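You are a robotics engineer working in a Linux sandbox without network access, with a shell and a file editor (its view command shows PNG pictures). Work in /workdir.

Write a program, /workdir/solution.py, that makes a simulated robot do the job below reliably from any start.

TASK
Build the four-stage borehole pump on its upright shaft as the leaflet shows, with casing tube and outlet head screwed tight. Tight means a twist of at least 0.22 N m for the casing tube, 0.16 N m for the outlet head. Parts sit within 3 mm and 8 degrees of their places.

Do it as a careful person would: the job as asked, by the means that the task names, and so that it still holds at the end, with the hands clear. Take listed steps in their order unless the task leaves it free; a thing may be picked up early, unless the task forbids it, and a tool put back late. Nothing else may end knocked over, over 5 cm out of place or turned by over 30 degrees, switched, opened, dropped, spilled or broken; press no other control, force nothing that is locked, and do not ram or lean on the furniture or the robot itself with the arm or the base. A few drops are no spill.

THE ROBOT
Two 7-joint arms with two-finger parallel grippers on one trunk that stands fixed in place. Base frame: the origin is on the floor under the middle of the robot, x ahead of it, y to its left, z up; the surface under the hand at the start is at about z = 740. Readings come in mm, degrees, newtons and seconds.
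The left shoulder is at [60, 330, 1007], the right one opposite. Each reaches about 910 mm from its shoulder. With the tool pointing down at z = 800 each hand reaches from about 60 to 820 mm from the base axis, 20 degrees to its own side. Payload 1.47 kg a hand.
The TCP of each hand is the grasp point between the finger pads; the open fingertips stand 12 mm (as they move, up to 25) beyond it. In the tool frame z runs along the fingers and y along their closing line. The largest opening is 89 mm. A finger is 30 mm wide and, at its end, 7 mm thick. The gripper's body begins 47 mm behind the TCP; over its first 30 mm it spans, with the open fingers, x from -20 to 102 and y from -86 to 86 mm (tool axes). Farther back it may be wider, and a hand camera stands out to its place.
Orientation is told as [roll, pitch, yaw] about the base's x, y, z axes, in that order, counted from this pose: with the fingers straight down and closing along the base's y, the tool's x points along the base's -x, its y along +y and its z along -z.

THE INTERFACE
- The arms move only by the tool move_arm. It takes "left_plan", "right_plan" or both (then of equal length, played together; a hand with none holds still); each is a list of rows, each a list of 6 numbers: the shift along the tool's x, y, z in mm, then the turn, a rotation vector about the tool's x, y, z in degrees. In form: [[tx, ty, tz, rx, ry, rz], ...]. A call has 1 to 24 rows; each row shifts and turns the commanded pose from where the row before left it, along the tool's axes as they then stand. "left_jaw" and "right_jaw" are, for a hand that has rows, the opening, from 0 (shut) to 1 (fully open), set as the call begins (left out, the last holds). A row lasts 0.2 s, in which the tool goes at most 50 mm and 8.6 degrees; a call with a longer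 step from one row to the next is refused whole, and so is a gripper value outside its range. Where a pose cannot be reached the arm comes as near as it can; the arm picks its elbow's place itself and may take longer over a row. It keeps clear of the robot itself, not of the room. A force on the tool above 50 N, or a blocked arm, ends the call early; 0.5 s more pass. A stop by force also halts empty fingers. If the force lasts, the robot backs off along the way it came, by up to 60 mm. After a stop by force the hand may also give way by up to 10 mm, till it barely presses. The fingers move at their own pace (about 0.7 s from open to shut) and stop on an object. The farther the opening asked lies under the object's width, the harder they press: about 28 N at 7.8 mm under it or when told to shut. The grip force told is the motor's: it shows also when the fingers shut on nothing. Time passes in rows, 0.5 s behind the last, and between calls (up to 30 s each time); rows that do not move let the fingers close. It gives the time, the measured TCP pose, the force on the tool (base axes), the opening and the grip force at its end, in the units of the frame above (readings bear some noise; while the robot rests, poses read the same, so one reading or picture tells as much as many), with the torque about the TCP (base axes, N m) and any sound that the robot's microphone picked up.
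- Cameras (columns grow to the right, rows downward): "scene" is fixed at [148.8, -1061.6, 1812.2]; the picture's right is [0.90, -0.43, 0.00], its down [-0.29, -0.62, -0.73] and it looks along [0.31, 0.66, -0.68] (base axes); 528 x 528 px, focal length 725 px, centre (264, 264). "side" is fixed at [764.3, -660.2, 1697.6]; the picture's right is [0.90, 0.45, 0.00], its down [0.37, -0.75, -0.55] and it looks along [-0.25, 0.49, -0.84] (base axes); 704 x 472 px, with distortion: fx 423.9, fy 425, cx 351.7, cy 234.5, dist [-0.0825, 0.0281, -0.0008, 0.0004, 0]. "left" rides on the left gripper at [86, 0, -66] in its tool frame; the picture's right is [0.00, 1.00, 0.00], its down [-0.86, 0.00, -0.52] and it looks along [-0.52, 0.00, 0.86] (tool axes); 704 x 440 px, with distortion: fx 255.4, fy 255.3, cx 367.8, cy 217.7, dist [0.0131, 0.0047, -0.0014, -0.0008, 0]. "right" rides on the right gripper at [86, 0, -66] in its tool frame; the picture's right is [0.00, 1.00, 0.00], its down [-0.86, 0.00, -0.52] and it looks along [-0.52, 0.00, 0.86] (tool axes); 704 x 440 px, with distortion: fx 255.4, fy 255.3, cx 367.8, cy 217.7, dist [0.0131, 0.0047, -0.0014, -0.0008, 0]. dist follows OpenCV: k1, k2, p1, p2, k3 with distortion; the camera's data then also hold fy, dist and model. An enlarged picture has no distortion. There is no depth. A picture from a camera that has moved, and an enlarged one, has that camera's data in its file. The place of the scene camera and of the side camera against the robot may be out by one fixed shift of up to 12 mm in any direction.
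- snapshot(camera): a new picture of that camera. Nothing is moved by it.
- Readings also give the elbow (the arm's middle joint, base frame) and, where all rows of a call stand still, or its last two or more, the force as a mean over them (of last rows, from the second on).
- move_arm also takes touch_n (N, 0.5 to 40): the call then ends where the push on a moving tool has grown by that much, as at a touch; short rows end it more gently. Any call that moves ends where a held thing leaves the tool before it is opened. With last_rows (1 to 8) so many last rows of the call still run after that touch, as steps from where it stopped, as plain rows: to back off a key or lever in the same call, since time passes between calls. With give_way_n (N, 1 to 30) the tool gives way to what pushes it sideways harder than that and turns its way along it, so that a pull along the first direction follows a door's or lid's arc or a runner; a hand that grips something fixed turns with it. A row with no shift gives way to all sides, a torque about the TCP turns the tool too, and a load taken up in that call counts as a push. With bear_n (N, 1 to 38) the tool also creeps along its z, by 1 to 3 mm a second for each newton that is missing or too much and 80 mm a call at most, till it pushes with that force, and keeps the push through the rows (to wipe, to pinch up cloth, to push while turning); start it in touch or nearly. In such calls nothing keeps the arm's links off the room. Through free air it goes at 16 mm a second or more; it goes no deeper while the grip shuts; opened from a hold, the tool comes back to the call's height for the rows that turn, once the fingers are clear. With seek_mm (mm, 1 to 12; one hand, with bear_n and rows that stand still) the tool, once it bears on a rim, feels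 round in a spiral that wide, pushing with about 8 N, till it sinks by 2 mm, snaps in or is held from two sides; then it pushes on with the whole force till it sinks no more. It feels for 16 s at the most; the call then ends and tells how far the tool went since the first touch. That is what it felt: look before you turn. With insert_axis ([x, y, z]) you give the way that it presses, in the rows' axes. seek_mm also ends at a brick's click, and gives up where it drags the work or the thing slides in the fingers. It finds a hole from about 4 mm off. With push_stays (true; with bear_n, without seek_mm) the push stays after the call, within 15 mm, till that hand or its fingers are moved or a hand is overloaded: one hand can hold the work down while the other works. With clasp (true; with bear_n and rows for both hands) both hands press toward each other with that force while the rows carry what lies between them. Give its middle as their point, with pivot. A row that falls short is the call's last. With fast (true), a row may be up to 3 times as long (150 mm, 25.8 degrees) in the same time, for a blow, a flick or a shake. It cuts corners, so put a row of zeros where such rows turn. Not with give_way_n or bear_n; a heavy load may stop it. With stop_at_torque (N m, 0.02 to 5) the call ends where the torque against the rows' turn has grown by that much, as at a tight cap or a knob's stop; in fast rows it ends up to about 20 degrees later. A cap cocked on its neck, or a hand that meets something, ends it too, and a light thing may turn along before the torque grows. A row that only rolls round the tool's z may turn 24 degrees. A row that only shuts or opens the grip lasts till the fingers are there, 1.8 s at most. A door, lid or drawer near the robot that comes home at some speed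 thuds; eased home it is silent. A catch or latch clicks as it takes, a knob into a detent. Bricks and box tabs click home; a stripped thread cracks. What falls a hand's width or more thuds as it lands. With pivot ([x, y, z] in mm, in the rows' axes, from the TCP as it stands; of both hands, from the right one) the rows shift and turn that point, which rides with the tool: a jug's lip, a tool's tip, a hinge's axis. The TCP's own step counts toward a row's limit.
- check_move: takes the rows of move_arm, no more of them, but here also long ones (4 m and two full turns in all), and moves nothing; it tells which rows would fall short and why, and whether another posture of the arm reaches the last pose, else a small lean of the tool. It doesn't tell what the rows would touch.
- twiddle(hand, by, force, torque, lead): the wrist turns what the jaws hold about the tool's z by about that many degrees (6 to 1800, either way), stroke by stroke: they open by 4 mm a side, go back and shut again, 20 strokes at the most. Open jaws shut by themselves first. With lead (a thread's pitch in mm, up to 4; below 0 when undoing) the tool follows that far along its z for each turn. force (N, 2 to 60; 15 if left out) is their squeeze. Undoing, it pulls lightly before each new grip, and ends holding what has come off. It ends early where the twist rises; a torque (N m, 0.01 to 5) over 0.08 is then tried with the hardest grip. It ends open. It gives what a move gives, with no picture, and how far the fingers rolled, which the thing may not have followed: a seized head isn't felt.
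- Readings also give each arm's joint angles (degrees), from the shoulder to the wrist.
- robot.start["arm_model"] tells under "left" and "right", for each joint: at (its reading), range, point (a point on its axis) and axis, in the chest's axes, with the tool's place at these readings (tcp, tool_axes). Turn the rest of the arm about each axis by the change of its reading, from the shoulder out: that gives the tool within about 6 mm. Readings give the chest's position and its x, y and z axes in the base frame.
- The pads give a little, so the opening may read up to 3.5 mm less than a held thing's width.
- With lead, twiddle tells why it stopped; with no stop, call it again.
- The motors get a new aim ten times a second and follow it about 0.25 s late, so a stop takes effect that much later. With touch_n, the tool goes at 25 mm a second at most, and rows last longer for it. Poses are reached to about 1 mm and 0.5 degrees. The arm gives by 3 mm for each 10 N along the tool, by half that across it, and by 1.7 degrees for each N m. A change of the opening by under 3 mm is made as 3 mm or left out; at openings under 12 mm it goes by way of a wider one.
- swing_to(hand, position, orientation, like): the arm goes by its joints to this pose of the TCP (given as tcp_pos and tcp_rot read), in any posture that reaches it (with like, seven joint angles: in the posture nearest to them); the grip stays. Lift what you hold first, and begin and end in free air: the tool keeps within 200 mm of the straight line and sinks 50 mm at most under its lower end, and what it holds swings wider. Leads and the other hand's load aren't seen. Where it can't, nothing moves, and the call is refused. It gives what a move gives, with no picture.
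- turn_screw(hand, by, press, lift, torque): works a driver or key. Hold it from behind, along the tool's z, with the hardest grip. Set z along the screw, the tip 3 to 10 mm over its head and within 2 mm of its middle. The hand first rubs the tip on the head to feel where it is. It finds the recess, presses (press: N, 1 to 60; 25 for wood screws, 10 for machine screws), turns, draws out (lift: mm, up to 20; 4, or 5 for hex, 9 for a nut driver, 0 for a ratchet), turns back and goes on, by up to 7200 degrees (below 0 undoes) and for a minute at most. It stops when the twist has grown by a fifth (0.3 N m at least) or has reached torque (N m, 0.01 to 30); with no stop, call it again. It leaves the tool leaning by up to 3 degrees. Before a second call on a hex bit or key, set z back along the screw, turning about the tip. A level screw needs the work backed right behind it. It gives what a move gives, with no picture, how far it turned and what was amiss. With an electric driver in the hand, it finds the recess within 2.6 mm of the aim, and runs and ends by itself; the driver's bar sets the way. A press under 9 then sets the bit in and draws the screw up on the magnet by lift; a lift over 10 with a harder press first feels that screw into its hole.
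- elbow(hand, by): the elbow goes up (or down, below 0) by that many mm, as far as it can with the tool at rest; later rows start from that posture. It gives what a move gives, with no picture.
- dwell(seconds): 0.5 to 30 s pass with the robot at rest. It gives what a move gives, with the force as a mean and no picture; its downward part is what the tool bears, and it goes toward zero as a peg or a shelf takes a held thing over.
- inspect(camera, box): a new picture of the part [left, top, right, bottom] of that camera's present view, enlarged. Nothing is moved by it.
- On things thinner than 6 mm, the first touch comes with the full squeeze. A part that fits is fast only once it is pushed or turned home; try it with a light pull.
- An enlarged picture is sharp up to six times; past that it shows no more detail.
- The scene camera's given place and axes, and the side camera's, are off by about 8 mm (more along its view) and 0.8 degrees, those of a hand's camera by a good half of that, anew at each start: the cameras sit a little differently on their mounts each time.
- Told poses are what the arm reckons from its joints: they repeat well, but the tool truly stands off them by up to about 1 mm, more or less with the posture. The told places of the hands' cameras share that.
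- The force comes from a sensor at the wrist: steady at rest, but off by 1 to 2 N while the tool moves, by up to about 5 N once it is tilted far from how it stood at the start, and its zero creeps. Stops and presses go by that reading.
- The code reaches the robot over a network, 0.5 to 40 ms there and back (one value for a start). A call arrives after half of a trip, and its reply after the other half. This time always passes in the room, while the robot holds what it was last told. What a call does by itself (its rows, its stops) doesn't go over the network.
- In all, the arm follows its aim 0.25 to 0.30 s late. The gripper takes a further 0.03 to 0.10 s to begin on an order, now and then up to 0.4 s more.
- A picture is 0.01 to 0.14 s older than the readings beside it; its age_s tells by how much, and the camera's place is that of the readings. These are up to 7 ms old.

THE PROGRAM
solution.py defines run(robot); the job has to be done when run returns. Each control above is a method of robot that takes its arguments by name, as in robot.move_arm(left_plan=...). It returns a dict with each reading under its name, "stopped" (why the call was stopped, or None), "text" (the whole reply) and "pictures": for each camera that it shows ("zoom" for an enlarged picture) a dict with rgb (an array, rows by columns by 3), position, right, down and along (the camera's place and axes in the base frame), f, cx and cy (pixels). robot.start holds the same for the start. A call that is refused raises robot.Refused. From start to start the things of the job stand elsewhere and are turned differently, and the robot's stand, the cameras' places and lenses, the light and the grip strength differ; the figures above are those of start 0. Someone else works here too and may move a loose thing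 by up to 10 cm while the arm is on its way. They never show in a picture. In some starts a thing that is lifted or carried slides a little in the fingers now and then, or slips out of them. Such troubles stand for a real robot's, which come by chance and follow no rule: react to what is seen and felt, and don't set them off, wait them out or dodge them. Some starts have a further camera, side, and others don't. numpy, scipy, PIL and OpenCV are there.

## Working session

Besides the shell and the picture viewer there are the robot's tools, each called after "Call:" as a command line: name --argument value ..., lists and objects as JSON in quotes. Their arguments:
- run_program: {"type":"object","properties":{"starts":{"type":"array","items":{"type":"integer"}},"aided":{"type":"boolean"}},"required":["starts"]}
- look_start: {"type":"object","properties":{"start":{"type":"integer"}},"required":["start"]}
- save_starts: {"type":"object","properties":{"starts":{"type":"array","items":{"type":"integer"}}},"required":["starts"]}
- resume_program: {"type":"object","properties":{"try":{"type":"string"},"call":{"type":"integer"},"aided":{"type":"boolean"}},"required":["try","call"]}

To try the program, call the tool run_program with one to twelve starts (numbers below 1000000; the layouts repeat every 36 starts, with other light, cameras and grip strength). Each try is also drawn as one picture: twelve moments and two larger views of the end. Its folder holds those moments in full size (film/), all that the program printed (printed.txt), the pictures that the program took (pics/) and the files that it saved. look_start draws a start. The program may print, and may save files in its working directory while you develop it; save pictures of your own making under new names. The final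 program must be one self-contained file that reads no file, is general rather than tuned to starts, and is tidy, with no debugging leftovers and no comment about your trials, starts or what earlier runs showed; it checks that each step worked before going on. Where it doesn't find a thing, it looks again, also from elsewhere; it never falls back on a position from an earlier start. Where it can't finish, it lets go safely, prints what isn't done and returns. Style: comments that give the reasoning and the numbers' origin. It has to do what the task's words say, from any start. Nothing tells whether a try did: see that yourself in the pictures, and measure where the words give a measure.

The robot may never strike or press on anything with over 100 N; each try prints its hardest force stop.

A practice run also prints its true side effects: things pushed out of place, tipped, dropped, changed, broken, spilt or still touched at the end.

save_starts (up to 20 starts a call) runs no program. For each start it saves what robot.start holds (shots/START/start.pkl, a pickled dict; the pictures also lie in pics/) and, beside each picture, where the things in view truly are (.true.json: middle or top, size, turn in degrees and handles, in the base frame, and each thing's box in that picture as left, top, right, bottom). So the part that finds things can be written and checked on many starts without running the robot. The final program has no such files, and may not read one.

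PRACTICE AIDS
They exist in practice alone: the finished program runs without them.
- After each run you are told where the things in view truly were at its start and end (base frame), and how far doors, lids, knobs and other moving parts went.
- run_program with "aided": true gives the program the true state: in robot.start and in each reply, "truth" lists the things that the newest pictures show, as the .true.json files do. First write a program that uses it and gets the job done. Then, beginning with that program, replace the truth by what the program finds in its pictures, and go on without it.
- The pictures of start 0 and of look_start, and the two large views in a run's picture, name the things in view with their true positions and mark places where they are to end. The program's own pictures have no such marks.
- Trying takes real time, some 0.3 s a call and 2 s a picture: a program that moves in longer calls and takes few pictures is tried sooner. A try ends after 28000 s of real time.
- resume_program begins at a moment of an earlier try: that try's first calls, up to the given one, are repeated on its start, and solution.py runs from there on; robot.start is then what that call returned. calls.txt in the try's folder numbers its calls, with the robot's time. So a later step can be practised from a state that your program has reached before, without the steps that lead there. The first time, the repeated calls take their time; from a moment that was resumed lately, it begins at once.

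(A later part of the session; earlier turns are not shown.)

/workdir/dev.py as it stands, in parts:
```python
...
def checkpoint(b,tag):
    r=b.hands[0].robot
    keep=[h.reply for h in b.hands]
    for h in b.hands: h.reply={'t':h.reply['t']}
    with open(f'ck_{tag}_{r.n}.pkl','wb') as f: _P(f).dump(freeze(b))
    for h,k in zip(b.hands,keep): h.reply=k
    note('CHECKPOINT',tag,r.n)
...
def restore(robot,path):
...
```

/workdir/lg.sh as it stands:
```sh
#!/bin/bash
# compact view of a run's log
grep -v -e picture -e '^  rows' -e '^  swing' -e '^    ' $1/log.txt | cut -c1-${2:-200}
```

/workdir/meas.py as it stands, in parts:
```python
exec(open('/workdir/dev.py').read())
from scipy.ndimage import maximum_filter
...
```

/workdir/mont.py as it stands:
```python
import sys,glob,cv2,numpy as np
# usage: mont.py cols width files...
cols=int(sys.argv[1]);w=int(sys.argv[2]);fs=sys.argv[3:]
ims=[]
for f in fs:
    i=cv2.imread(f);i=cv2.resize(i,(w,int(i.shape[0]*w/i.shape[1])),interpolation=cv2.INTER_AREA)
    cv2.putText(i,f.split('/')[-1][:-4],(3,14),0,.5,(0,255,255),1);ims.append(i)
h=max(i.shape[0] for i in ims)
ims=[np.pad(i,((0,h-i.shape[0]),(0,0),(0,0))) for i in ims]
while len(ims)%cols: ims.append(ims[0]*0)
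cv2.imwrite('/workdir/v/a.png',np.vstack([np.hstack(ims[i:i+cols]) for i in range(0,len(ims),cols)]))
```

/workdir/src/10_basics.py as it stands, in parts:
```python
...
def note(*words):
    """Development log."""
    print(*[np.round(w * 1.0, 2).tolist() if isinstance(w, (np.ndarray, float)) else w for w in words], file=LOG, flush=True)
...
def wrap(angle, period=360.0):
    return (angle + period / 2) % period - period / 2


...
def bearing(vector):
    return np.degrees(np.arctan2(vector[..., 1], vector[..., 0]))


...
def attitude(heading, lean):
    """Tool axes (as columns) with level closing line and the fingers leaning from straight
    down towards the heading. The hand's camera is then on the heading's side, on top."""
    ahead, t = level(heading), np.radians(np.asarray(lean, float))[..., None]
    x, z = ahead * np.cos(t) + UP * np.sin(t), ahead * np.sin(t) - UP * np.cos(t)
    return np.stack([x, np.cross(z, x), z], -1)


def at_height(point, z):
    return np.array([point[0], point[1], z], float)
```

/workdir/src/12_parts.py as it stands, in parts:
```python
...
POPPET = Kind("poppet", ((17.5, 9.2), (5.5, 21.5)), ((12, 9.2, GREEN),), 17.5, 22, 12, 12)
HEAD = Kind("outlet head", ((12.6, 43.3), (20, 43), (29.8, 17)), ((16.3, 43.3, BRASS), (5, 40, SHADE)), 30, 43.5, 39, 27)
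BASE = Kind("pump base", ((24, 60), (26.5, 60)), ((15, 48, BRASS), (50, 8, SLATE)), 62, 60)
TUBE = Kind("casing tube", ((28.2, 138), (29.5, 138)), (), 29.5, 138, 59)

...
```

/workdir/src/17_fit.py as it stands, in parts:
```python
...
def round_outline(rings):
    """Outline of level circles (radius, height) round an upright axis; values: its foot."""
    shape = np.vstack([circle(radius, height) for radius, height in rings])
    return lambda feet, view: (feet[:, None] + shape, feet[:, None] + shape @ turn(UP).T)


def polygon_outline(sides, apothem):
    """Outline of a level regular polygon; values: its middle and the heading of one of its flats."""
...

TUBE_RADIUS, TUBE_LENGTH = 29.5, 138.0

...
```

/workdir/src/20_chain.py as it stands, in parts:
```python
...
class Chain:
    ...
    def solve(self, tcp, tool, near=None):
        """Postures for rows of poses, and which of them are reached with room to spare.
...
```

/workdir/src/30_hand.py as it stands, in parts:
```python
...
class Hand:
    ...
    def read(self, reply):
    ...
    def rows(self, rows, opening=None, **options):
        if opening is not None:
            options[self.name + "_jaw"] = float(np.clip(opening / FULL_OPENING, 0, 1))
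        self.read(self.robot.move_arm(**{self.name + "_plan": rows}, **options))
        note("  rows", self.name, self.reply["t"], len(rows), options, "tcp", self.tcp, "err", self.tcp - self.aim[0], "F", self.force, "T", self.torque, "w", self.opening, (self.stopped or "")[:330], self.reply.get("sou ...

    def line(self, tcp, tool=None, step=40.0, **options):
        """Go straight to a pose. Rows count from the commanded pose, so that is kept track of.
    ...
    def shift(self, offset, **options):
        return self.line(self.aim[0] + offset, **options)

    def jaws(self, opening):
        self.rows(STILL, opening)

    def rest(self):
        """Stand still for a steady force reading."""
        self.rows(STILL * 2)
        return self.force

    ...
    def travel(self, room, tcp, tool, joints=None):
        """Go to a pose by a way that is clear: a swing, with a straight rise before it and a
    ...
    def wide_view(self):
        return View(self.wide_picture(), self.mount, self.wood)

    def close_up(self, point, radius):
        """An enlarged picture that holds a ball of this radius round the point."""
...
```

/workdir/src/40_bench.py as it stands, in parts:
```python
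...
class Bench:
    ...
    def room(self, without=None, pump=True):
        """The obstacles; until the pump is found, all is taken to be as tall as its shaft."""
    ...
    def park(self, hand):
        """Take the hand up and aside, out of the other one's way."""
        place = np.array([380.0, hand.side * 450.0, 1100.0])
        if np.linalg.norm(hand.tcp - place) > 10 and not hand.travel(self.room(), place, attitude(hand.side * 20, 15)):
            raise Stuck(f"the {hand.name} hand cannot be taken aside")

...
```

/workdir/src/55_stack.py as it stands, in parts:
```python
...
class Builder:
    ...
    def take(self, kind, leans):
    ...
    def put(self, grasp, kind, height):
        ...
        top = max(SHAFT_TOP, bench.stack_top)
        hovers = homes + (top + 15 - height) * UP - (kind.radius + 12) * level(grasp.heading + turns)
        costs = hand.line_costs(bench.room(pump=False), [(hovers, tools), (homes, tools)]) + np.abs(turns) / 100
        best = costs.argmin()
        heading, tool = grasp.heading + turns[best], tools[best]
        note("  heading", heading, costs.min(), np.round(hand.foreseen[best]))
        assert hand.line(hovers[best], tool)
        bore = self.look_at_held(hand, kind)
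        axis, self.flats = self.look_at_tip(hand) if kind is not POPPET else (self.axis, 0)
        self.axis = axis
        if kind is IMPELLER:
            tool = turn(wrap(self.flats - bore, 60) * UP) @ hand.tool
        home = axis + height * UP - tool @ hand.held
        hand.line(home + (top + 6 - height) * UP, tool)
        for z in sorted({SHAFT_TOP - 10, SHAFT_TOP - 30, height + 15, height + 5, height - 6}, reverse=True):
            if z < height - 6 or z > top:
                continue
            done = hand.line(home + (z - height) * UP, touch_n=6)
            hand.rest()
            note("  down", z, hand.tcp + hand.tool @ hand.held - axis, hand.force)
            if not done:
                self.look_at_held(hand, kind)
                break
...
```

```bash
cd /workdir; grep -v picture runs/023_start0/log.txt | cut -c1-200;  python mont.py 3 470 $(ls runs/023_start0/pics/*.png | tail -6) && echo ok
```

```text
PLAN 2.98 right 55.3 30 -1 -20.0 [540.0, -420.0, 740.0]
  rows right 592.5 1 {'right_jaw': 1.0} tcp [550.8, -56.2, 949.5] err [-0.07, -0.48, 4.5] F [-0.7, -2.1, -0.4] T [0.23, -0.1, 0.27] w 88.8  
  rows right 593.5 2 {} tcp [550.6, -55.2, 1004.5] err [-0.27, 0.52, 4.5] F [-0.6, -2.1, -0.6] T [0.23, -0.11, 0.27] w 88.8  
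  swing right 598.0 tcp [531.1, -475.0, 1000.2] j [1.0, 1.0, -31.0, 115.0, 34.0, 66.0, -99.0] dj 41.88 w 88.8  
  rows right 599.2 3 {} tcp [531.4, -474.7, 900.5] err [0.26, -0.19, 0.5] F [0.5, -1.3, 2.5] T [0.0, 0.19, 0.12] w 88.8  
tube [-0.49, -0.12, 0.0] 0.07 0.62
  rows right 600.2 2 {'right_jaw': 0.9009009009009009} tcp [531.5, -475.6, 833.3] err [0.36, -1.09, -0.2] F [0.7, -1.1, 2.0] T [-0.01, 0.21, 0.12] w 80.1  
  rows right 603.2 2 {'touch_n': 5} tcp [531.2, -474.1, 773.6] err [0.06, 0.41, 0.1] F [0.5, -1.3, 2.0] T [0.03, 0.19, 0.13] w 80.1  
tube [0.25, 0.37, 0.0] 0.15 0.5
  rows right 604.3 2 {} tcp [531.1, -474.0, 773.3] err [-0.04, 0.51, -0.2] F [0.5, -1.2, 2.0] T [0.02, 0.19, 0.12] w 80.1  
  rows right 605.8 1 {'right_jaw': 0.0} tcp [531.0, -473.9, 773.3] err [-0.14, 0.61, -0.2] F [1.2, -1.5, 2.1] T [0.06, 0.14, 0.06] w 59.1  
  rows right 607.5 5 {} tcp [530.3, -474.3, 949.3] err [-0.84, 0.21, -0.7] F [0.7, -1.2, -0.6] T [-0.05, 0.24, 0.13] w 59.1  
  rows right 608.5 2 {} tcp [530.6, -474.3, 949.3] err [-0.54, 0.21, -0.7] F [0.5, -1.2, -0.5] T [-0.05, 0.23, 0.12] w 59.1  
weight [0.0, 0.0, -2.5] [-0.05, 0.23, 0.12] 59.1
  rows right 611.5 12 {} tcp [543.5, -417.9, 934.3] err [0.24, -0.21, 1.3] F [0.9, 0.7, -3.0] T [-0.13, 0.05, 0.01] w 59.1  
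  rows right 612.4 2 {} tcp [543.3, -417.9, 932.6] err [0.04, -0.21, -0.4] F [0.7, 0.8, -3.4] T [-0.15, 0.08, 0.03] w 59.1  
j [19.7, 53.4, -27.9, 59.8, -16.3, 117.7, -44.4] [0.2, 2.0, -5.4]
  rows right 613.5 2 {} tcp [542.7, -418.3, 857.4] err [-0.56, -0.61, -0.6] F [0.6, 0.8, -2.9] T [-0.12, 0.02, 0.04] w 59.1  
  rows right 615.1 1 {'touch_n': 6} tcp [543.3, -417.5, 841.3] err [0.0, 0.0, 0.0] F [0.3, 1.0, -3.2] T [-0.15, 0.04, 0.07] w 59.1 stopped in row 1 (right hand): the force on the tool changed by as mu
  rows right 616.1 2 {} tcp [543.4, -417.6, 841.2] err [0.1, -0.1, -0.1] F [0.9, 1.1, -2.2] T [-0.16, 0.03, 0.06] w 59.1  
stood [0.04, 0.19, -1.7] [0.4, 2.3, -4.2]
  rows right 617.3 1 {'right_jaw': 1.0} tcp [543.4, -417.6, 841.2] err [0.1, -0.1, -0.1] F [0.4, 0.9, -0.7] T [-0.16, 0.05, 0.05] w 88.8  
  rows right 618.5 2 {} tcp [580.2, -391.1, 867.0] err [-5.46, -3.61, -4.39] F [0.8, 0.8, -0.9] T [-0.17, 0.1, 0.02] w 88.8  
  rows right 619.5 4 {} tcp [578.2, -390.8, 899.5] err [-7.46, -3.31, -100.5] F [0.7, 0.7, -0.7] T [-0.15, 0.08, 0.02] w 88.8  
CHECKPOINT 19 535
  swing right 622.8 tcp [540.0, -419.9, 1000.1] j [-26.0, -19.0, 14.0, 150.0, -20.0, 5.0, 28.0] dj 1.2 w 88.8  
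standing (array([ 541.44, -419.11,  742.33]), np.float64(0.9532146541508939))
ok
```

View /workdir/v/a.png

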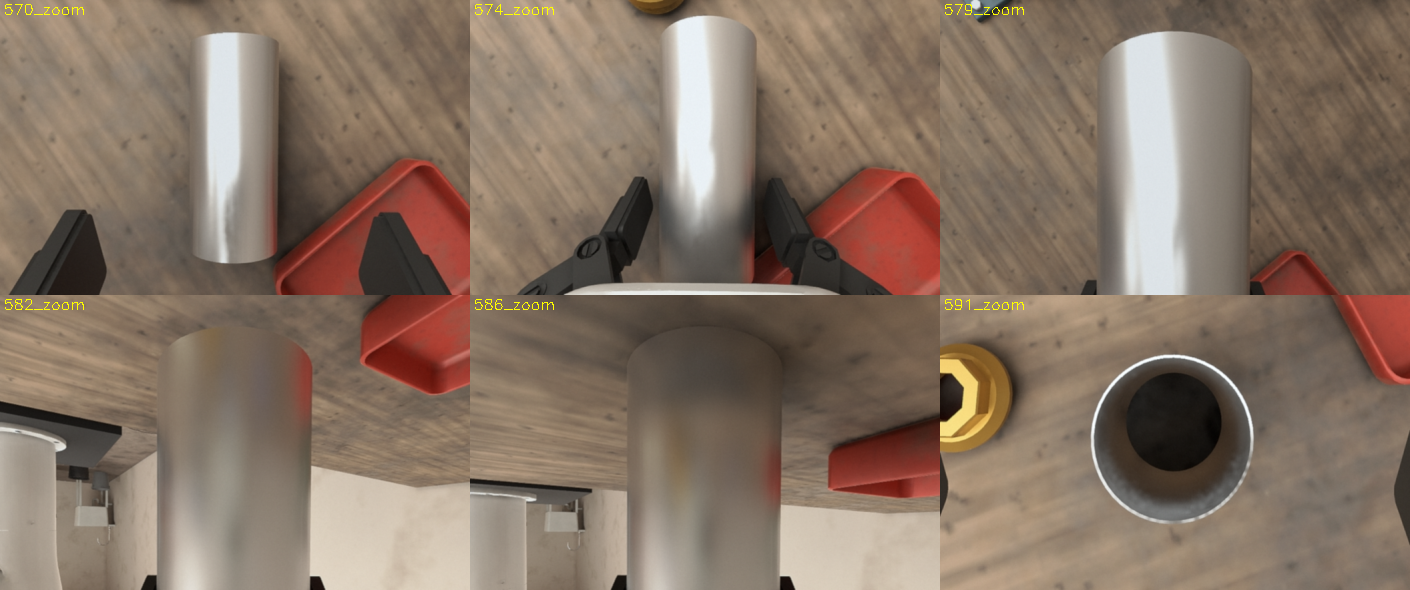

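```bash
cd /workdir; grep -v picture runs/022_start0/log.txt | tail -14 | cut -c1-260; sed -i 's/TUBE = Kind("casing tube", ((28.2, 138), (29.5, 138)), (), 29.5, 138, 59)/TUBE = Kind("casing tube", ((28.2, 140), (29.5, 140), (28.2, 0)), (), 29.5, 140, 59, 108)/' src/12_parts.py; sed -i 's/29.5, 138.0/29.5, 140.0/' src/17_fit.py
cat > solution.py <<'E'
exec(open('/workdir/dev.py').read())
def run(robot):
    global CARRY_HEIGHT
    b=restore(robot,'/workdir/runs/023_start0/ck_19_*')
    for h in b.hands: h.aim=h.tcp,h.tool
    bench=b.bench
    tube=[t for t in bench.things if t.kind is TUBE][0];tube.foot=np.array([541.4,-419.1,740])
    CARRY_HEIGHT=1080
    bench.update=lambda v:None
    g=b.take(TUBE,LEANS[:3])
    b.put(g,TUBE,58)
    del bench.update
    checkpoint(b,20)
E
python - <<'E'
s=open('/workdir/src/55_stack.py').read()
s=s.replace("if kind is not POPPET else (self.axis, 0)","if kind not in (POPPET, TUBE, HEAD) else (self.axis, 0)")
s=s.replace("for z in sorted({SHAFT_TOP - 10,","for z in sorted({top - 3, top - 15, SHAFT_TOP - 10,").replace("height - 6","height - 10")
open('/workdir/src/55_stack.py','w').write(s)
E
```

```text
  held [-0.74, 0.96, -3.89] 0.5 [-25.56, -0.71, 37.0]
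  rows right 579.6 1 {} tcp [558.9, -57.4, 962.7] err [0.4, 0.73, 0.33] F [-0.7, -1.9, -0.4] T [0.2, -0.09, 0.25] w 12.0  
  rows right 580.5 1 {'touch_n': 6} tcp [558.4, -57.7, 954.2] err [-0.1, 0.43, -0.17] F [-0.6, -1.9, -0.6] T [0.2, -0.09, 0.25] w 12.0  
  rows right 581.5 2 {} tcp [558.4, -57.3, 954.6] err [-0.1, 0.83, 0.23] F [-0.8, -1.9, -0.6] T [0.2, -0.12, 0.25] w 12.0  
  down 170.0 [-0.17, 0.86, 170.22] [-0.8, -1.9, -0.6]
  rows right 583.2 1 {'touch_n': 6} tcp [558.8, -57.3, 944.8] err [0.3, 0.83, 1.43] F [-1.5, -1.7, 5.0] T [0.25, -0.19, 0.28] w 12.0  
  rows right 584.2 2 {} tcp [558.7, -57.5, 944.8] err [0.2, 0.63, 1.43] F [0.1, -1.3, 2.7] T [0.2, -0.06, 0.24] w 12.0  
  down 159.0 [0.22, 0.69, 160.43] [0.1, -1.3, 2.7]
PUT poppet 165.0 160.43 [69.0, 10.0, -33.0, 122.0, -56.0, 36.0, 98.0]
  rows right 585.2 1 {'right_jaw': 0.22522522522522523} tcp [557.9, -58.5, 942.6] err [-0.6, -0.37, -0.77] F [-1.1, -2.1, 0.7] T [0.17, -0.12, 0.25] w 20.1  
  rows right 586.7 1 {} tcp [557.7, -58.3, 945.6] err [-0.8, -0.17, 0.6] F [-0.9, -1.7, -0.6] T [0.18, -0.14, 0.24] w 20.1  
  rows right 588.0 1 {'right_jaw': 1.0} tcp [551.0, -55.7, 945.4] err [0.13, 0.02, 0.4] F [-0.5, -2.0, -0.4] T [0.21, -0.08, 0.25] w 88.8  
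  placed [0.44, 0.07, 163.32] 0.94
CHECKPOINT 18 512
```

Call:
resume_program --try "023_start0" --call 535

```text
start 0: the program ran to its end; ended at 657 s after 31 calls; force stops 0; side effects: none; picture: runs/024_start0/film.png
truly, at the start (base frame, mm): strainer ring middle [465.0, -4.0, 753.0], turned -54.0 degrees; thrust spacer middle [765.0, 145.0, 746.0], turned -2.0 degrees; stage cup middle [673.0, -111.0, 748.0], turned 96.0 degrees; stage impeller middle [682.0, -193.0, 750.0], turned 100.0 degrees; stage diffuser middle [410.0, -97.0, 746.0], turned 165.0 degrees; stage cup middle [636.0, 167.0, 748.0], turned -103.0 degrees; stage impeller middle [660.0, -33.0, 750.0], turned 37.0 degrees; stage diffuser middle [787.0, -406.0, 746.0], turned -4.0 degrees; stage cup middle [337.0, 139.0, 748.0], turned 57.0 degrees; stage impeller middle [500.0, -272.0, 750.0], turned 70.0 degrees; stage diffuser middle [770.0, -204.0, 746.0], turned 54.0 degrees; stage cup middle [665.0, 263.0, 748.0], turned -99.0 degrees; stage impeller middle [367.0, -234.0, 750.0], turned 150.0 degrees; stage diffuser middle [554.0, -164.0, 746.0], turned -37.0 degrees; bearing sleeve middle [457.0, 83.0, 745.0], turned -76.0 degrees; bearing spider middle [718.0, 349.0, 749.0], turned -159.0 degrees
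truly, at the end (base frame, mm): strainer ring middle [565.0, -60.0, 775.0], turned -42.0 degrees; stage cup middle [566.0, -60.0, 849.0], turned 95.0 degrees; stage diffuser middle [566.0, -60.0, 816.0], turned -176.0 degrees; stage cup middle [565.0, -60.0, 805.0], turned -123.0 degrees; stage diffuser middle [565.0, -60.0, 860.0], turned 26.0 degrees; stage cup middle [565.0, -60.0, 871.0], turned 27.0 degrees; stage diffuser middle [565.0, -59.0, 882.0], turned 64.0 degrees; stage cup middle [565.0, -60.0, 827.0], turned -129.0 degrees; stage diffuser middle [565.0, -60.0, 838.0], turned -26.0 degrees; bearing spider middle [565.0, -60.0, 894.0], turned 172.0 degrees; valve seat middle [565.0, -60.0, 907.0], turned -162.0 degrees; valve poppet middle [566.0, -60.0, 915.0], turned -8.0 degrees; casing tube middle [565.0, -60.0, 861.0], turned 25.0 degrees; outlet head middle [594.0, -309.0, 761.0], turned 2.0 degrees; leaflet middle [924.0, -30.0, 873.0], turned -90.0 degrees
```

```bash
cd /workdir; ./lg.sh runs/024_start0;  python mont.py 3 470 $(ls runs/024_start0/pics/*.png | tail -6) && echo ok
```

```text
TAKE casing tube [541.4, -419.1, 740.0] right 37.5 44.0 75 1.61
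  at grasp [-0.54, 0.0, 0.0] 0.6 (array([ 541.  , -419.05,  739.01]), np.float64(0.6818989194045204))
  heading -22.5 1.76 [-67.0, -65.0, 93.0, 120.0, 46.0, 35.0, 33.0]
  held [-0.3, 0.48, -1.0] 0.64 [-90.13, -0.33, 100.63]
  down 184.0 [0.58, 0.56, 183.9] [-0.9, -2.0, -3.1]
  down 172.0 [0.28, 0.56, 171.9] [-0.8, -2.0, -3.1]
  down 147.0 [0.48, 0.36, 147.0] [-0.8, -1.9, -3.2]
  down 127.0 [0.88, 0.36, 127.0] [-0.8, -1.9, -3.0]
  down 73 [0.42, 0.1, 72.7] [-0.8, -2.0, -3.2]
  down 63 [0.18, 0.66, 63.3] [-0.8, -1.9, -3.1]
  down 48 [0.4, -0.54, 51.71] [-0.6, -4.3, -3.7]
  held [-0.19, 0.26, -0.11] 0.49 [-90.41, -0.5, 100.52]
PUT casing tube 58 51.6 [-67.0, -63.0, 95.0, 121.0, 43.0, 32.0, 36.0]
  placed [-0.19, -0.19, 53.7] 0.73
CHECKPOINT 20 566
ok
```

View /workdir/v/a.png

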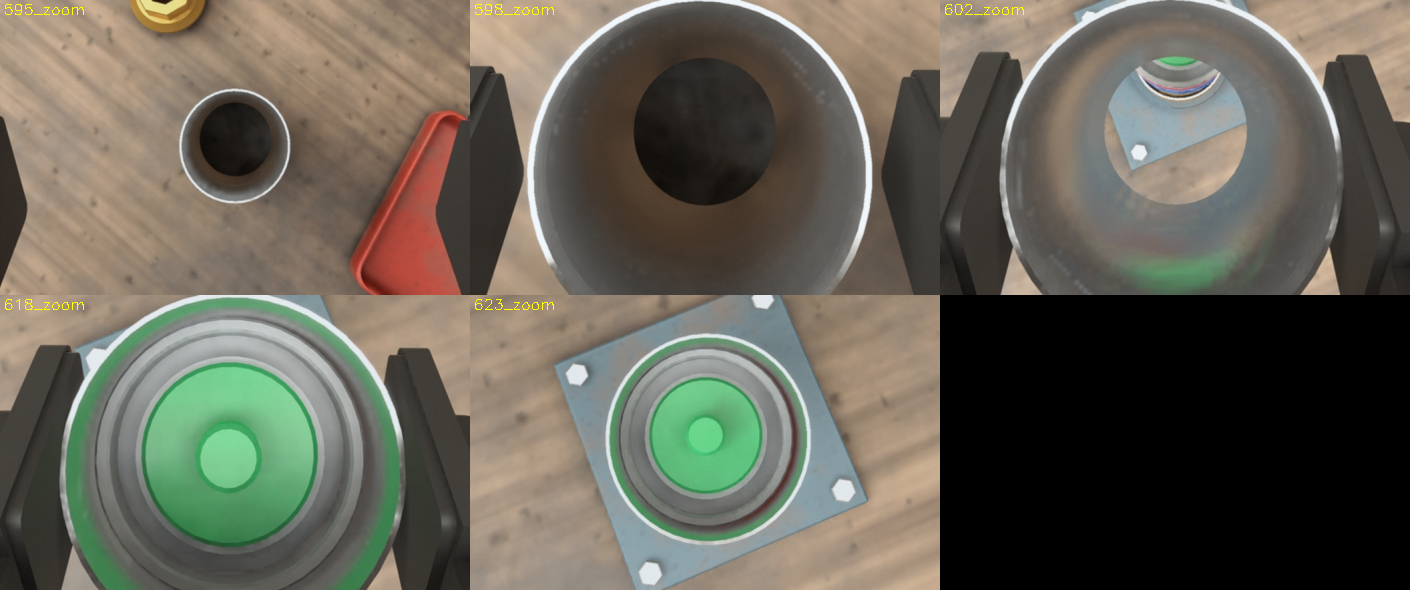

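```bash
cd /workdir; cat > solution.py <<'E'
exec(open('/workdir/dev.py').read())
def run(robot):
    b=restore(robot,'/workdir/runs/024_start0/ck_20_*')
    bench=b.bench;hand=b.hands[0];bench.stack_top=192
    H=np.arange(-180.,180,10);tools=attitude(H,0*H);tcp=b.axis+(191-12)*UP
    j,ok=hand.chain.solve(np.tile(tcp,(36,1)),tools);k=np.abs(j[:,6]).argmin();tool=tools[k];note(j[k],H[k])
    assert hand.travel(bench.room(),tcp+60*UP,tool)
    v=hand.close_up(b.axis+191*UP,45);note('top',fit([v],round_outline(TUBE.rings[:2]),b.axis+51*UP,(3,3,0)),b.axis)
    hand.line(tcp,touch_n=5)
    hand.rest()
    checkpoint(b,21)
    for i in range(3):
        r=hand.robot.twiddle(hand='right',by=720,force=20,torque=0.3,lead=1.5);hand.read(r);hand.aim=hand.tcp,hand.tool
        print([l for l in r['text'].split('\n') if not l.startswith(('left','chest'))],r['stopped'])
        v=hand.close_up(b.axis+191*UP,45);note('top',fit([v],round_outline(TUBE.rings[:2]),b.axis+51*UP,(3,3,3)))
        if r['stopped']:break
    hand.jaws(FULL_OPENING);hand.shift(60*UP)
    checkpoint(b,22)
    hand.wide_view()
E
```

```text
(no output)
```

Call:
resume_program --try "024_start0" --call 566

```text
start 0: the program ran to its end; ended at 751 s after 11 calls; force stops 0; side effects: none; picture: runs/025_start0/film.png
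truly, at the start (base frame, mm): strainer ring middle [465.0, -4.0, 753.0], turned -54.0 degrees; thrust spacer middle [765.0, 145.0, 746.0], turned -2.0 degrees; stage cup middle [673.0, -111.0, 748.0], turned 96.0 degrees; stage impeller middle [682.0, -193.0, 750.0], turned 100.0 degrees; stage diffuser middle [410.0, -97.0, 746.0], turned 165.0 degrees; stage cup middle [636.0, 167.0, 748.0], turned -103.0 degrees; stage impeller middle [660.0, -33.0, 750.0], turned 37.0 degrees; stage diffuser middle [787.0, -406.0, 746.0], turned -4.0 degrees; stage cup middle [337.0, 139.0, 748.0], turned 57.0 degrees; stage impeller middle [500.0, -272.0, 750.0], turned 70.0 degrees; stage diffuser middle [770.0, -204.0, 746.0], turned 54.0 degrees; stage cup middle [665.0, 263.0, 748.0], turned -99.0 degrees; stage impeller middle [367.0, -234.0, 750.0], turned 150.0 degrees; stage diffuser middle [554.0, -164.0, 746.0], turned -37.0 degrees; bearing sleeve middle [457.0, 83.0, 745.0], turned -76.0 degrees; bearing spider middle [718.0, 349.0, 749.0], turned -159.0 degrees
truly, at the end (base frame, mm): strainer ring middle [565.0, -60.0, 775.0], turned -42.0 degrees; stage cup middle [565.0, -60.0, 849.0], turned 95.0 degrees; stage diffuser middle [565.0, -60.0, 816.0], turned -176.0 degrees; stage cup middle [565.0, -60.0, 805.0], turned -123.0 degrees; stage diffuser middle [565.0, -60.0, 860.0], turned 26.0 degrees; stage cup middle [565.0, -60.0, 871.0], turned 27.0 degrees; stage diffuser middle [565.0, -60.0, 882.0], turned 64.0 degrees; stage diffuser middle [565.0, -60.0, 838.0], turned -26.0 degrees; bearing spider middle [565.0, -60.0, 894.0], turned 171.0 degrees; valve seat middle [565.0, -60.0, 907.0], turned -163.0 degrees; valve poppet middle [565.0, -60.0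, 915.0], turned -9.0 degrees; casing tube middle [565.0, -60.0, 857.0], turned 35.0 degrees; outlet head middle [594.0, -309.0, 761.0], turned 2.0 degrees; leaflet middle [924.0, -30.0, 873.0], turned -90.0 degrees
['t: 705.7', 'right_tcp_pos: [565.0, -60.2, 917.0]', 'right_tcp_rot: [0.2, 0.4, 34.9]', 'right_contact_force: [0.1, -0.4, -0.2]', 'right_mean force: [0.07, -0.37, -0.18]', 'right_ft_torque: [0.04, 0.02, 0.01]', 'right_grip_width: 74.1', 'right_finger_force: 0.0', 'right_joint angles: [47.1, 23.9, -22.6, 95.7, 10.2, 62.8, 166.6]', 'right_elbow: [186.0, -224.2, 1255.0]', 'fingers rolled: 720.0', 'strokes: 5'] None
['t: 749.0', 'right_tcp_pos: [565.4, -59.8, 915.7]', 'right_tcp_rot: [-0.2, -0.5, -148.5]', 'right_contact_force: [-0.2, -0.5, -0.2]', 'right_mean force: [-0.22, -0.49, -0.19]', 'right_ft_torque: [0.08, -0.02, 0.01]', 'right_grip_width: 74.1', 'right_finger_force: 0.0', 'right_joint angles: [21.4, 22.8, 7.9, 95.7, -3.3, 62.3, -1.2]', 'right_elbow: [208.1, -265.0, 1257.0]', 'fingers rolled: 353.0', 'strokes: 5', 'stopped: the twist at the wrist rose to the torque asked for'] the twist at the wrist rose to the torque asked for
```

```bash
cd /workdir; grep -v picture runs/025_start0/log.txt | cut -c1-200;  python mont.py 4 352 $(ls runs/025_start0/pics/*.png | tail -4) && echo ok; cat runs/025_start0/printed.txt | tail -3 | cut -c1-100
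```

```text
[28.1, 22.04, 0.02, 96.08, -0.02, 61.88, -1.87] 30.0
  swing right 660.4 tcp [566.1, -59.9, 978.3] j [27.0, 20.0, 1.0, 89.0, -0.0, 71.0, -2.0] dj 0.88 w 88.8  
top (array([566.91, -58.72, 791.  ]), np.float64(0.9338908754783665)) [565.69, -59.64, 740.0]
  rows right 663.5 2 {'touch_n': 5} tcp [565.4, -59.5, 919.0] err [-0.29, 0.14, 0.0] F [0.0, -0.6, -0.1] T [0.07, 0.0, 0.01] w 88.8  
  rows right 664.5 2 {} tcp [565.5, -59.4, 919.4] err [-0.19, 0.24, 0.4] F [-0.1, -0.6, -0.1] T [0.07, -0.02, 0.02] w 88.8  
CHECKPOINT 21 570
top (array([563.76, -61.42, 787.48]), np.float64(0.8116133626899567))
top (array([567.72, -58.09, 786.56]), np.float64(0.7535070957719455))
  rows right 750.0 1 {'right_jaw': 1.0} tcp [565.5, -59.8, 915.7] err [0.1, 0.0, 0.0] F [-0.1, -0.6, -0.2] T [0.08, -0.01, 0.01] w 88.8  
  rows right 751.0 2 {} tcp [564.8, -59.8, 975.4] err [-0.6, 0.0, -0.3] F [-0.2, -0.8, -0.5] T [0.1, -0.01, 0.01] w 88.8  
CHECKPOINT 22 576
ok
['t: 705.7', 'right_tcp_pos: [565.0, -60.2, 917.0]', 'right_tcp_rot: [0.2, 0.4, 34.9]', 'right_conta
['t: 749.0', 'right_tcp_pos: [565.4, -59.8, 915.7]', 'right_tcp_rot: [-0.2, -0.5, -148.5]', 'right_c
```

View /workdir/v/a.png

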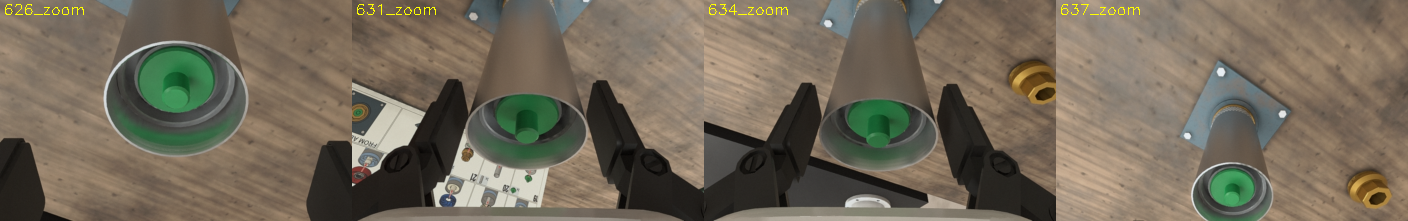

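```bash
cd /workdir; cat > solution.py <<'E'
exec(open('/workdir/dev.py').read())
def run(robot):
    global CARRY_HEIGHT,plan_grasps
    b=restore(robot,'/workdir/runs/025_start0/ck_22_*')
    bench=b.bench;bench.stack_top=187
    CARRY_HEIGHT=1010
    hand=b.hands[0]
    head=[t for t in bench.things if t.kind is HEAD][0]
    hand.travel(bench.room(),at_height(head.foot,945),attitude(60,44))
    v=hand.close_up(head.foot+30*UP,40)
    note(fit([v],round_outline(HEAD.rings[::2]),head.foot,(3,3,0)))
    for a in (12,12.6,19.5):
        o=fit([v],polygon_outline(8,a),(*(head.foot+43.3*UP),0),(2,2,0,22.5));note(a,*o)
    fl=o[0][3]
    old=plan_grasps
    def pg(*a):
        G=[g for g in old(*a) if abs(wrap(g.heading-fl,45))<4]
        for g in G: g.heading-=wrap(g.heading-fl,45)
        return G
    plan_grasps=pg
    g=b.take(HEAD,LEANS[:3])
    b.put(g,HEAD,179)
    checkpoint(b,23)
    hand=g.hand;bench.stack_top=225
    H=np.arange(-180.,180,10);tools=attitude(H,0*H);tcp=b.axis+(180+27+24)*UP
    j,ok=hand.chain.solve(np.tile(tcp,(36,1)),tools);k=np.abs(j[:,6]).argmin();tool=tools[k];note(j[k],H[k])
    assert hand.travel(bench.room(),tcp+60*UP,tool)
    v=hand.close_up(b.axis+210*UP,45);note('top',fit([v],round_outline(HEAD.rings),b.axis+180*UP,(3,3,3)),b.axis)
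    hand.line(tcp,touch_n=5,opening=60)
    hand.rest()
    checkpoint(b,24)
    for i in range(3):
        r=hand.robot.twiddle(hand=hand.name,by=720,force=20,torque=0.22,lead=1.5);hand.read(r);hand.aim=hand.tcp,hand.tool
        print([l for l in r['text'].split('\n') if not l.startswith(('left','chest'))],r['stopped'])
        v=hand.close_up(b.axis+210*UP,45);note('top',fit([v],round_outline(HEAD.rings),b.axis+178*UP,(3,3,3)))
        if r['stopped']:break
    hand.jaws(FULL_OPENING);hand.shift(60*UP)
    checkpoint(b,25)
    hand.travel(bench.room(),b.axis+np.array([-60,-150,160]),attitude(70,80))
    hand.close_up(b.axis+110*UP,130)
    bench.park(hand)
E
```

```text
(no output)
```

Call:
resume_program --try "025_start0" --call 576

```text
start 0: the program crashed; ended at 767 s after 10 calls; force stops 0; side effects: bore head is still touched; picture: runs/026_start0/film.png
truly, at the start (base frame, mm): strainer ring middle [465.0, -4.0, 753.0], turned -54.0 degrees; thrust spacer middle [765.0, 145.0, 746.0], turned -2.0 degrees; stage cup middle [673.0, -111.0, 748.0], turned 96.0 degrees; stage impeller middle [682.0, -193.0, 750.0], turned 100.0 degrees; stage diffuser middle [410.0, -97.0, 746.0], turned 165.0 degrees; stage cup middle [636.0, 167.0, 748.0], turned -103.0 degrees; stage impeller middle [660.0, -33.0, 750.0], turned 37.0 degrees; stage diffuser middle [787.0, -406.0, 746.0], turned -4.0 degrees; stage cup middle [337.0, 139.0, 748.0], turned 57.0 degrees; stage impeller middle [500.0, -272.0, 750.0], turned 70.0 degrees; stage diffuser middle [770.0, -204.0, 746.0], turned 54.0 degrees; stage cup middle [665.0, 263.0, 748.0], turned -99.0 degrees; stage impeller middle [367.0, -234.0, 750.0], turned 150.0 degrees; stage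 diffuser middle [554.0, -164.0, 746.0], turned -37.0 degrees; bearing sleeve middle [457.0, 83.0, 745.0], turned -76.0 degrees; bearing spider middle [718.0, 349.0, 749.0], turned -159.0 degrees
truly, at the end (base frame, mm): strainer ring middle [565.0, -60.0, 775.0], turned -42.0 degrees; valve seat middle [565.0, -60.0, 907.0], turned -163.0 degrees; valve poppet middle [565.0, -60.0, 915.0], turned -9.0 degrees; casing tube middle [565.0, -60.0, 857.0], turned 35.0 degrees; outlet head middle [595.0, -309.0, 761.0], turned 2.0 degrees; red scrap tray middle [591.0, -587.0, 755.0], turned -84.0 degrees; leaflet middle [924.0, -30.0, 873.0], turned -90.0 degrees
Traceback (most recent call last):
  File "solution.py", line 21, in run
    g=b.take(HEAD,LEANS[:3])
  File "/workdir/src/55_stack.py", line 43, in take
    assert abs(hand.opening - kind.width) < 2
           ^^^^^^^^^^^^^^^^^^^^^^^^^^^^^^^^^^
AssertionError
```

```bash
cd /workdir; grep -v picture runs/026_start0/log.txt | cut -c1-200;  python mont.py 2 704 $(ls runs/026_start0/pics/*.png | tail -3 | sed -n '1p;3p') && echo ok
```

```text
  swing right 753.9 tcp [594.6, -308.7, 945.7] j [-13.0, 7.0, 2.0, 122.0, 57.0, 51.0, -108.0] dj 1.58 w 88.8  
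(array([ 594.55, -309.14,  740.  ]), np.float64(0.9156451099545865))
12 [594.32, -308.94, 783.3, -20.56] 0.92
12.6 [594.55, -309.19, 783.3, -20.0] 0.96
19.5 [594.52, -309.06, 783.3, -20.83] 0.96
TAKE outlet head [594.77, -308.84, 740.0] right -65.83 44.0 55 1.94
  rows right 755.0 1 {'right_jaw': 1.0} tcp [594.8, -308.2, 945.7] err [0.03, 0.64, 0.7] F [1.0, -1.0, 3.3] T [-0.21, 0.32, 0.2] w 88.8  
  rows right 756.0 2 {} tcp [594.3, -309.3, 999.9] err [-0.47, -0.46, -0.1] F [1.3, -0.9, 3.0] T [-0.2, 0.34, 0.23] w 88.8  
  swing right 760.8 tcp [591.6, -301.6, 1010.0] j [28.0, 7.0, -10.0, 111.0, -48.0, 67.0, 106.0] dj 3.76 w 88.8  
  rows right 763.0 5 {'right_jaw': 0.6193693693693694} tcp [591.2, -301.2, 839.6] err [-0.38, 0.2, -0.21] F [-1.1, -1.1, -2.1] T [-0.07, -0.22, 0.17] w 54.9  
  rows right 765.4 2 {'touch_n': 5} tcp [591.7, -301.4, 794.8] err [0.12, -0.0, -0.01] F [-1.1, -1.2, -2.1] T [-0.07, -0.22, 0.17] w 54.9  
  at grasp [0.4, -0.4, 0.0] 0.81 (array([ 595.16, -308.92,  739.21]), np.float64(0.8130533346261762))
  rows right 767.0 1 {'right_jaw': 0.0} tcp [591.5, -301.4, 795.0] err [-0.08, -0.0, 0.19] F [-1.0, -0.9, -2.1] T [-0.09, -0.15, 0.15] w 42.0  
ok
```

View /workdir/v/a.png

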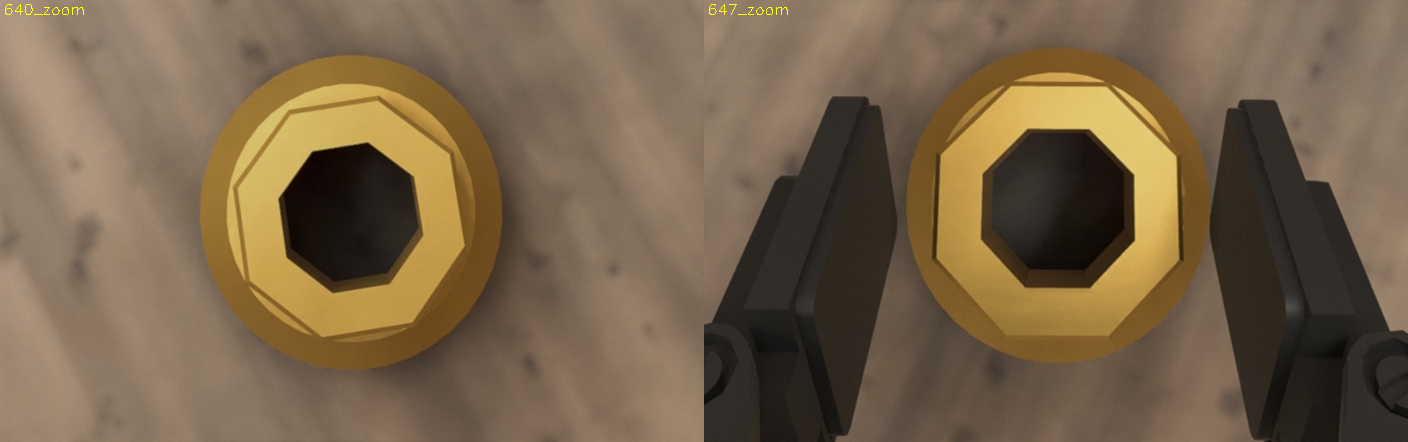

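```bash
cd /workdir; sed -i 's/30, 43.5, 39, 27)/30, 43.5, 42, 27)/' src/12_parts.py
```

```text
(no output)
```

Call:
resume_program --try "025_start0" --call 576

```text
start 0: the program ran to its end; ended at 885 s after 40 calls; force stops 0; side effects: none; picture: runs/027_start0/film.png
truly, at the start (base frame, mm): strainer ring middle [465.0, -4.0, 753.0], turned -54.0 degrees; thrust spacer middle [765.0, 145.0, 746.0], turned -2.0 degrees; stage cup middle [673.0, -111.0, 748.0], turned 96.0 degrees; stage impeller middle [682.0, -193.0, 750.0], turned 100.0 degrees; stage diffuser middle [410.0, -97.0, 746.0], turned 165.0 degrees; stage cup middle [636.0, 167.0, 748.0], turned -103.0 degrees; stage impeller middle [660.0, -33.0, 750.0], turned 37.0 degrees; stage diffuser middle [787.0, -406.0, 746.0], turned -4.0 degrees; stage cup middle [337.0, 139.0, 748.0], turned 57.0 degrees; stage impeller middle [500.0, -272.0, 750.0], turned 70.0 degrees; stage diffuser middle [770.0, -204.0, 746.0], turned 54.0 degrees; stage cup middle [665.0, 263.0, 748.0], turned -99.0 degrees; stage impeller middle [367.0, -234.0, 750.0], turned 150.0 degrees; stage diffuser middle [554.0, -164.0, 746.0], turned -37.0 degrees; bearing sleeve middle [457.0, 83.0, 745.0], turned -76.0 degrees; bearing spider middle [718.0, 349.0, 749.0], turned -159.0 degrees
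truly, at the end (base frame, mm): strainer ring middle [565.0, -60.0, 775.0], turned -42.0 degrees; valve seat middle [565.0, -60.0, 907.0], turned -163.0 degrees; valve poppet middle [565.0, -60.0, 915.0], turned -9.0 degrees; casing tube middle [565.0, -60.0, 857.0], turned 32.0 degrees; outlet head middle [565.0, -60.0, 936.0], turned 59.0 degrees; red scrap tray middle [591.0, -587.0, 755.0], turned -84.0 degrees
['t: 838.2', 'right_tcp_pos: [565.0, -60.1, 969.8]', 'right_tcp_rot: [0.2, 0.3, -150.4]', 'right_contact_force: [-0.1, -0.3, 0.1]', 'right_mean force: [0.01, -0.4, 0.1]', 'right_ft_torque: [0.04, -0.02, 0.01]', 'right_grip_width: 63.3', 'right_finger_force: 0.1', 'right_joint angles: [20.9, 19.8, 8.7, 91.2, -3.3, 69.0, 0.7]', 'right_elbow: [196.1, -270.1, 1265.0]', 'fingers rolled: 720.0', 'strokes: 6'] None
['t: 874.1', 'right_tcp_pos: [564.6, -60.1, 968.2]', 'right_tcp_rot: [0.2, 0.6, -147.0]', 'right_contact_force: [-0.1, -0.4, 0.1]', 'right_mean force: [-0.25, -0.43, 0.09]', 'right_ft_torque: [0.06, -0.02, 0.02]', 'right_grip_width: 63.3', 'right_finger_force: 0.0', 'right_joint angles: [19.0, 19.6, 11.0, 91.9, -4.1, 68.3, -2.2]', 'right_elbow: [196.0, -273.1, 1266.1]', 'fingers rolled: 343.0', 'strokes: 5', 'stopped: the twist at the wrist rose to the torque asked for'] the twist at the wrist rose to the torque asked for
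```

```bash
cd /workdir; ./lg.sh runs/027_start0;  python mont.py 4 352 $(ls runs/027_start0/pics/*.png | tail -8 ) && echo ok; ls start0/pics shots/0/pics; cat runs/027_start0/printed.txt | grep -v "^\['t" | cut -c1-300
```

```text
(array([ 594.51, -309.06,  740.  ]), np.float64(0.9154308009653128))
12 [594.32, -308.91, 783.3, -21.11] 0.93
12.6 [594.55, -309.16, 783.3, -21.67] 0.94
19.5 [594.52, -309.01, 783.3, -20.83] 0.96
TAKE outlet head [594.77, -308.84, 740.0] right -65.83 44.0 58 1.94
  at grasp [0.3, -0.4, 0.0] 0.82 (array([ 594.96, -308.9 ,  739.31]), np.float64(0.8148066001268408))
  heading -15.83 2.03 [40.0, 5.0, -2.0, 121.0, -58.0, 41.0, 95.0]
  held [0.85, 0.85, -0.33] 0.69 [-31.98, -1.05, 45.5]
  down 184 [-0.15, 0.21, 183.75] [-0.7, -2.0, -3.9]
  down 172 [-0.23, 0.47, 178.85] [-1.3, -1.7, -3.8]
  held [0.22, -0.41, -0.44] 0.71 [-32.05, -0.73, 46.05]
PUT outlet head 179 178.41 [38.0, 5.0, -0.0, 121.0, -59.0, 41.0, 96.0]
  placed [-0.41, 0.07, 178.26] 0.83
CHECKPOINT 23 599
[28.1, 19.92, 0.02, 90.49, -0.01, 69.59, -1.88] 30.0
top (array([565.94, -59.24, 918.56]), np.float64(0.7099607623239065)) [565.69, -59.64, 740.0]
CHECKPOINT 24 605
top (array([565.83, -59.5 , 915.22]), np.float64(0.6897586846849821))
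top (array([565.72, -59.2 , 913.89]), np.float64(0.6850582563900387))
CHECKPOINT 25 611
ok
shots/0/pics:
000_left.json
000_left.png
000_left.true.json
000_right.json
000_right.png
000_right.true.json
000_scene.json
000_scene.png
000_scene.true.json
000_side.json
000_side.png
000_side.true.json

start0/pics:
000_left.json
000_left.png
000_right.json
000_right.png
000_scene.json
000_scene.png
000_side.json
000_side.png
```

View /workdir/v/a.png

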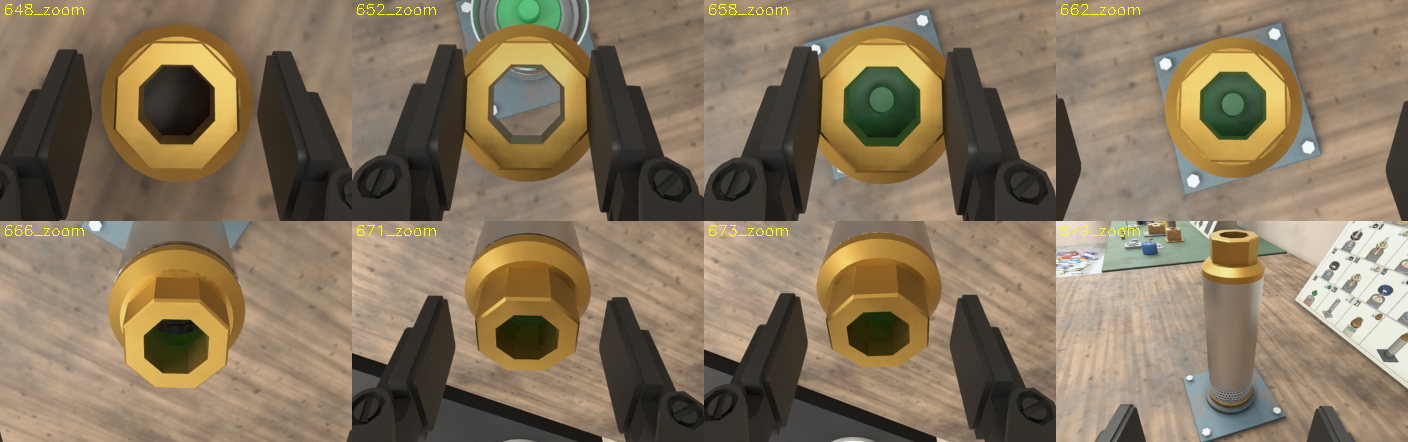

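View /workdir/runs/027_start0/film.png

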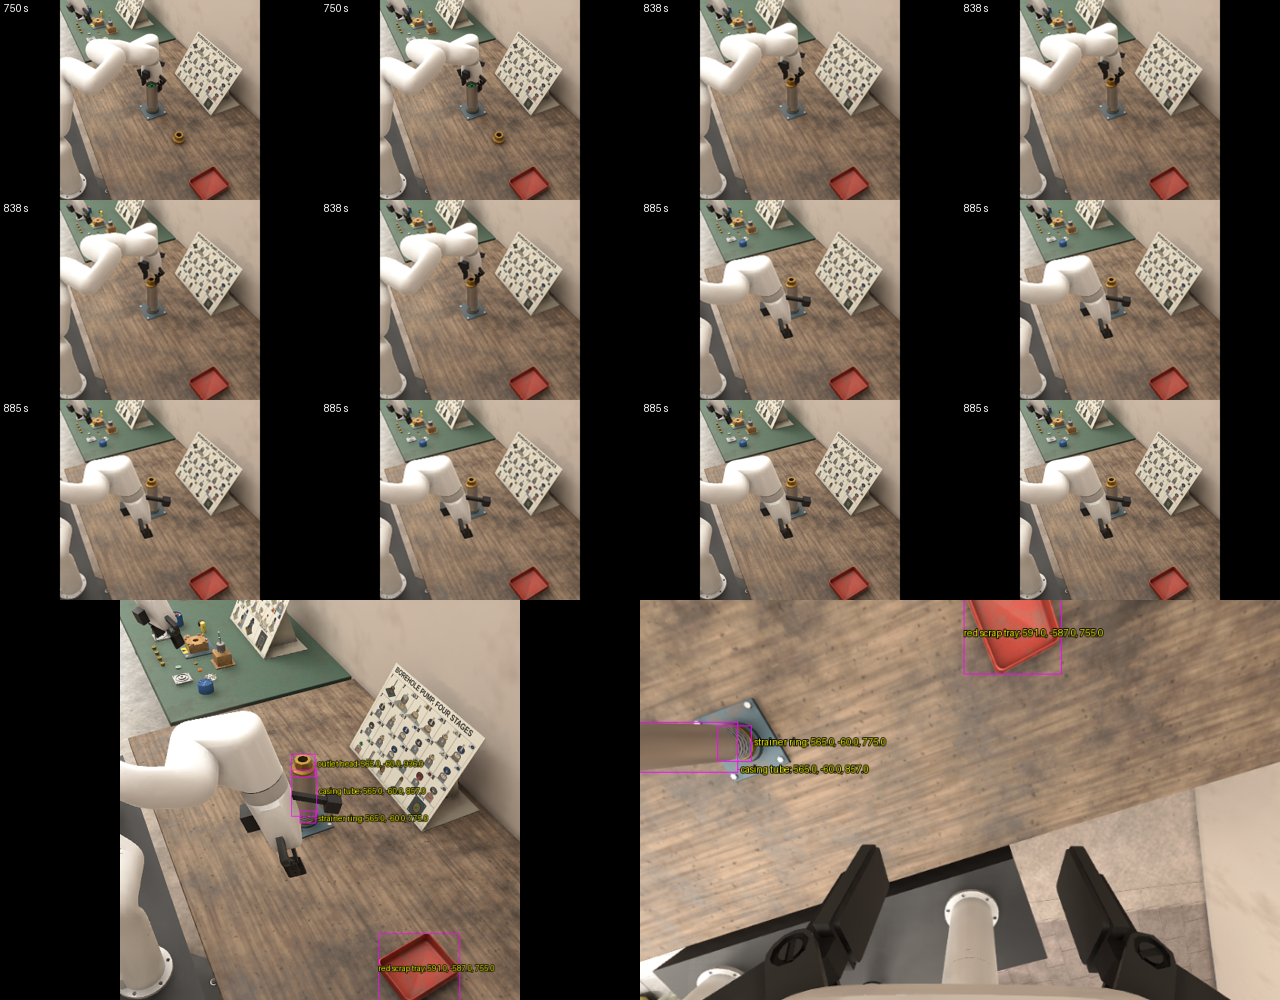

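```bash
cd /workdir; cat > solution.py <<'E'
exec(open('/workdir/dev.py').read())
def run(robot):
    b=restore(robot,'/workdir/runs/025_start0/ck_22_*')
    hand=b.hands[0]
    hand.shift(-60*UP);hand.rest();T0=hand.torque[2];hand.jaws(0);hand.rest()
    h0=bearing(hand.tool[:,0]);print(T0,hand.torque[2],hand.reply['right_finger_force'])
    for i in range(45):
        hand.rows([[0,0,0,0,0,1.5 if i<14 else 5]])
        print(round(wrap(h0-bearing(hand.tool[:,0])),1),round(T0-hand.torque[2],2),hand.reply.get('sound',''),hand.stopped or '',end='; ')
    hand.jaws(FULL_OPENING)
E
```

```text
(no output)
```

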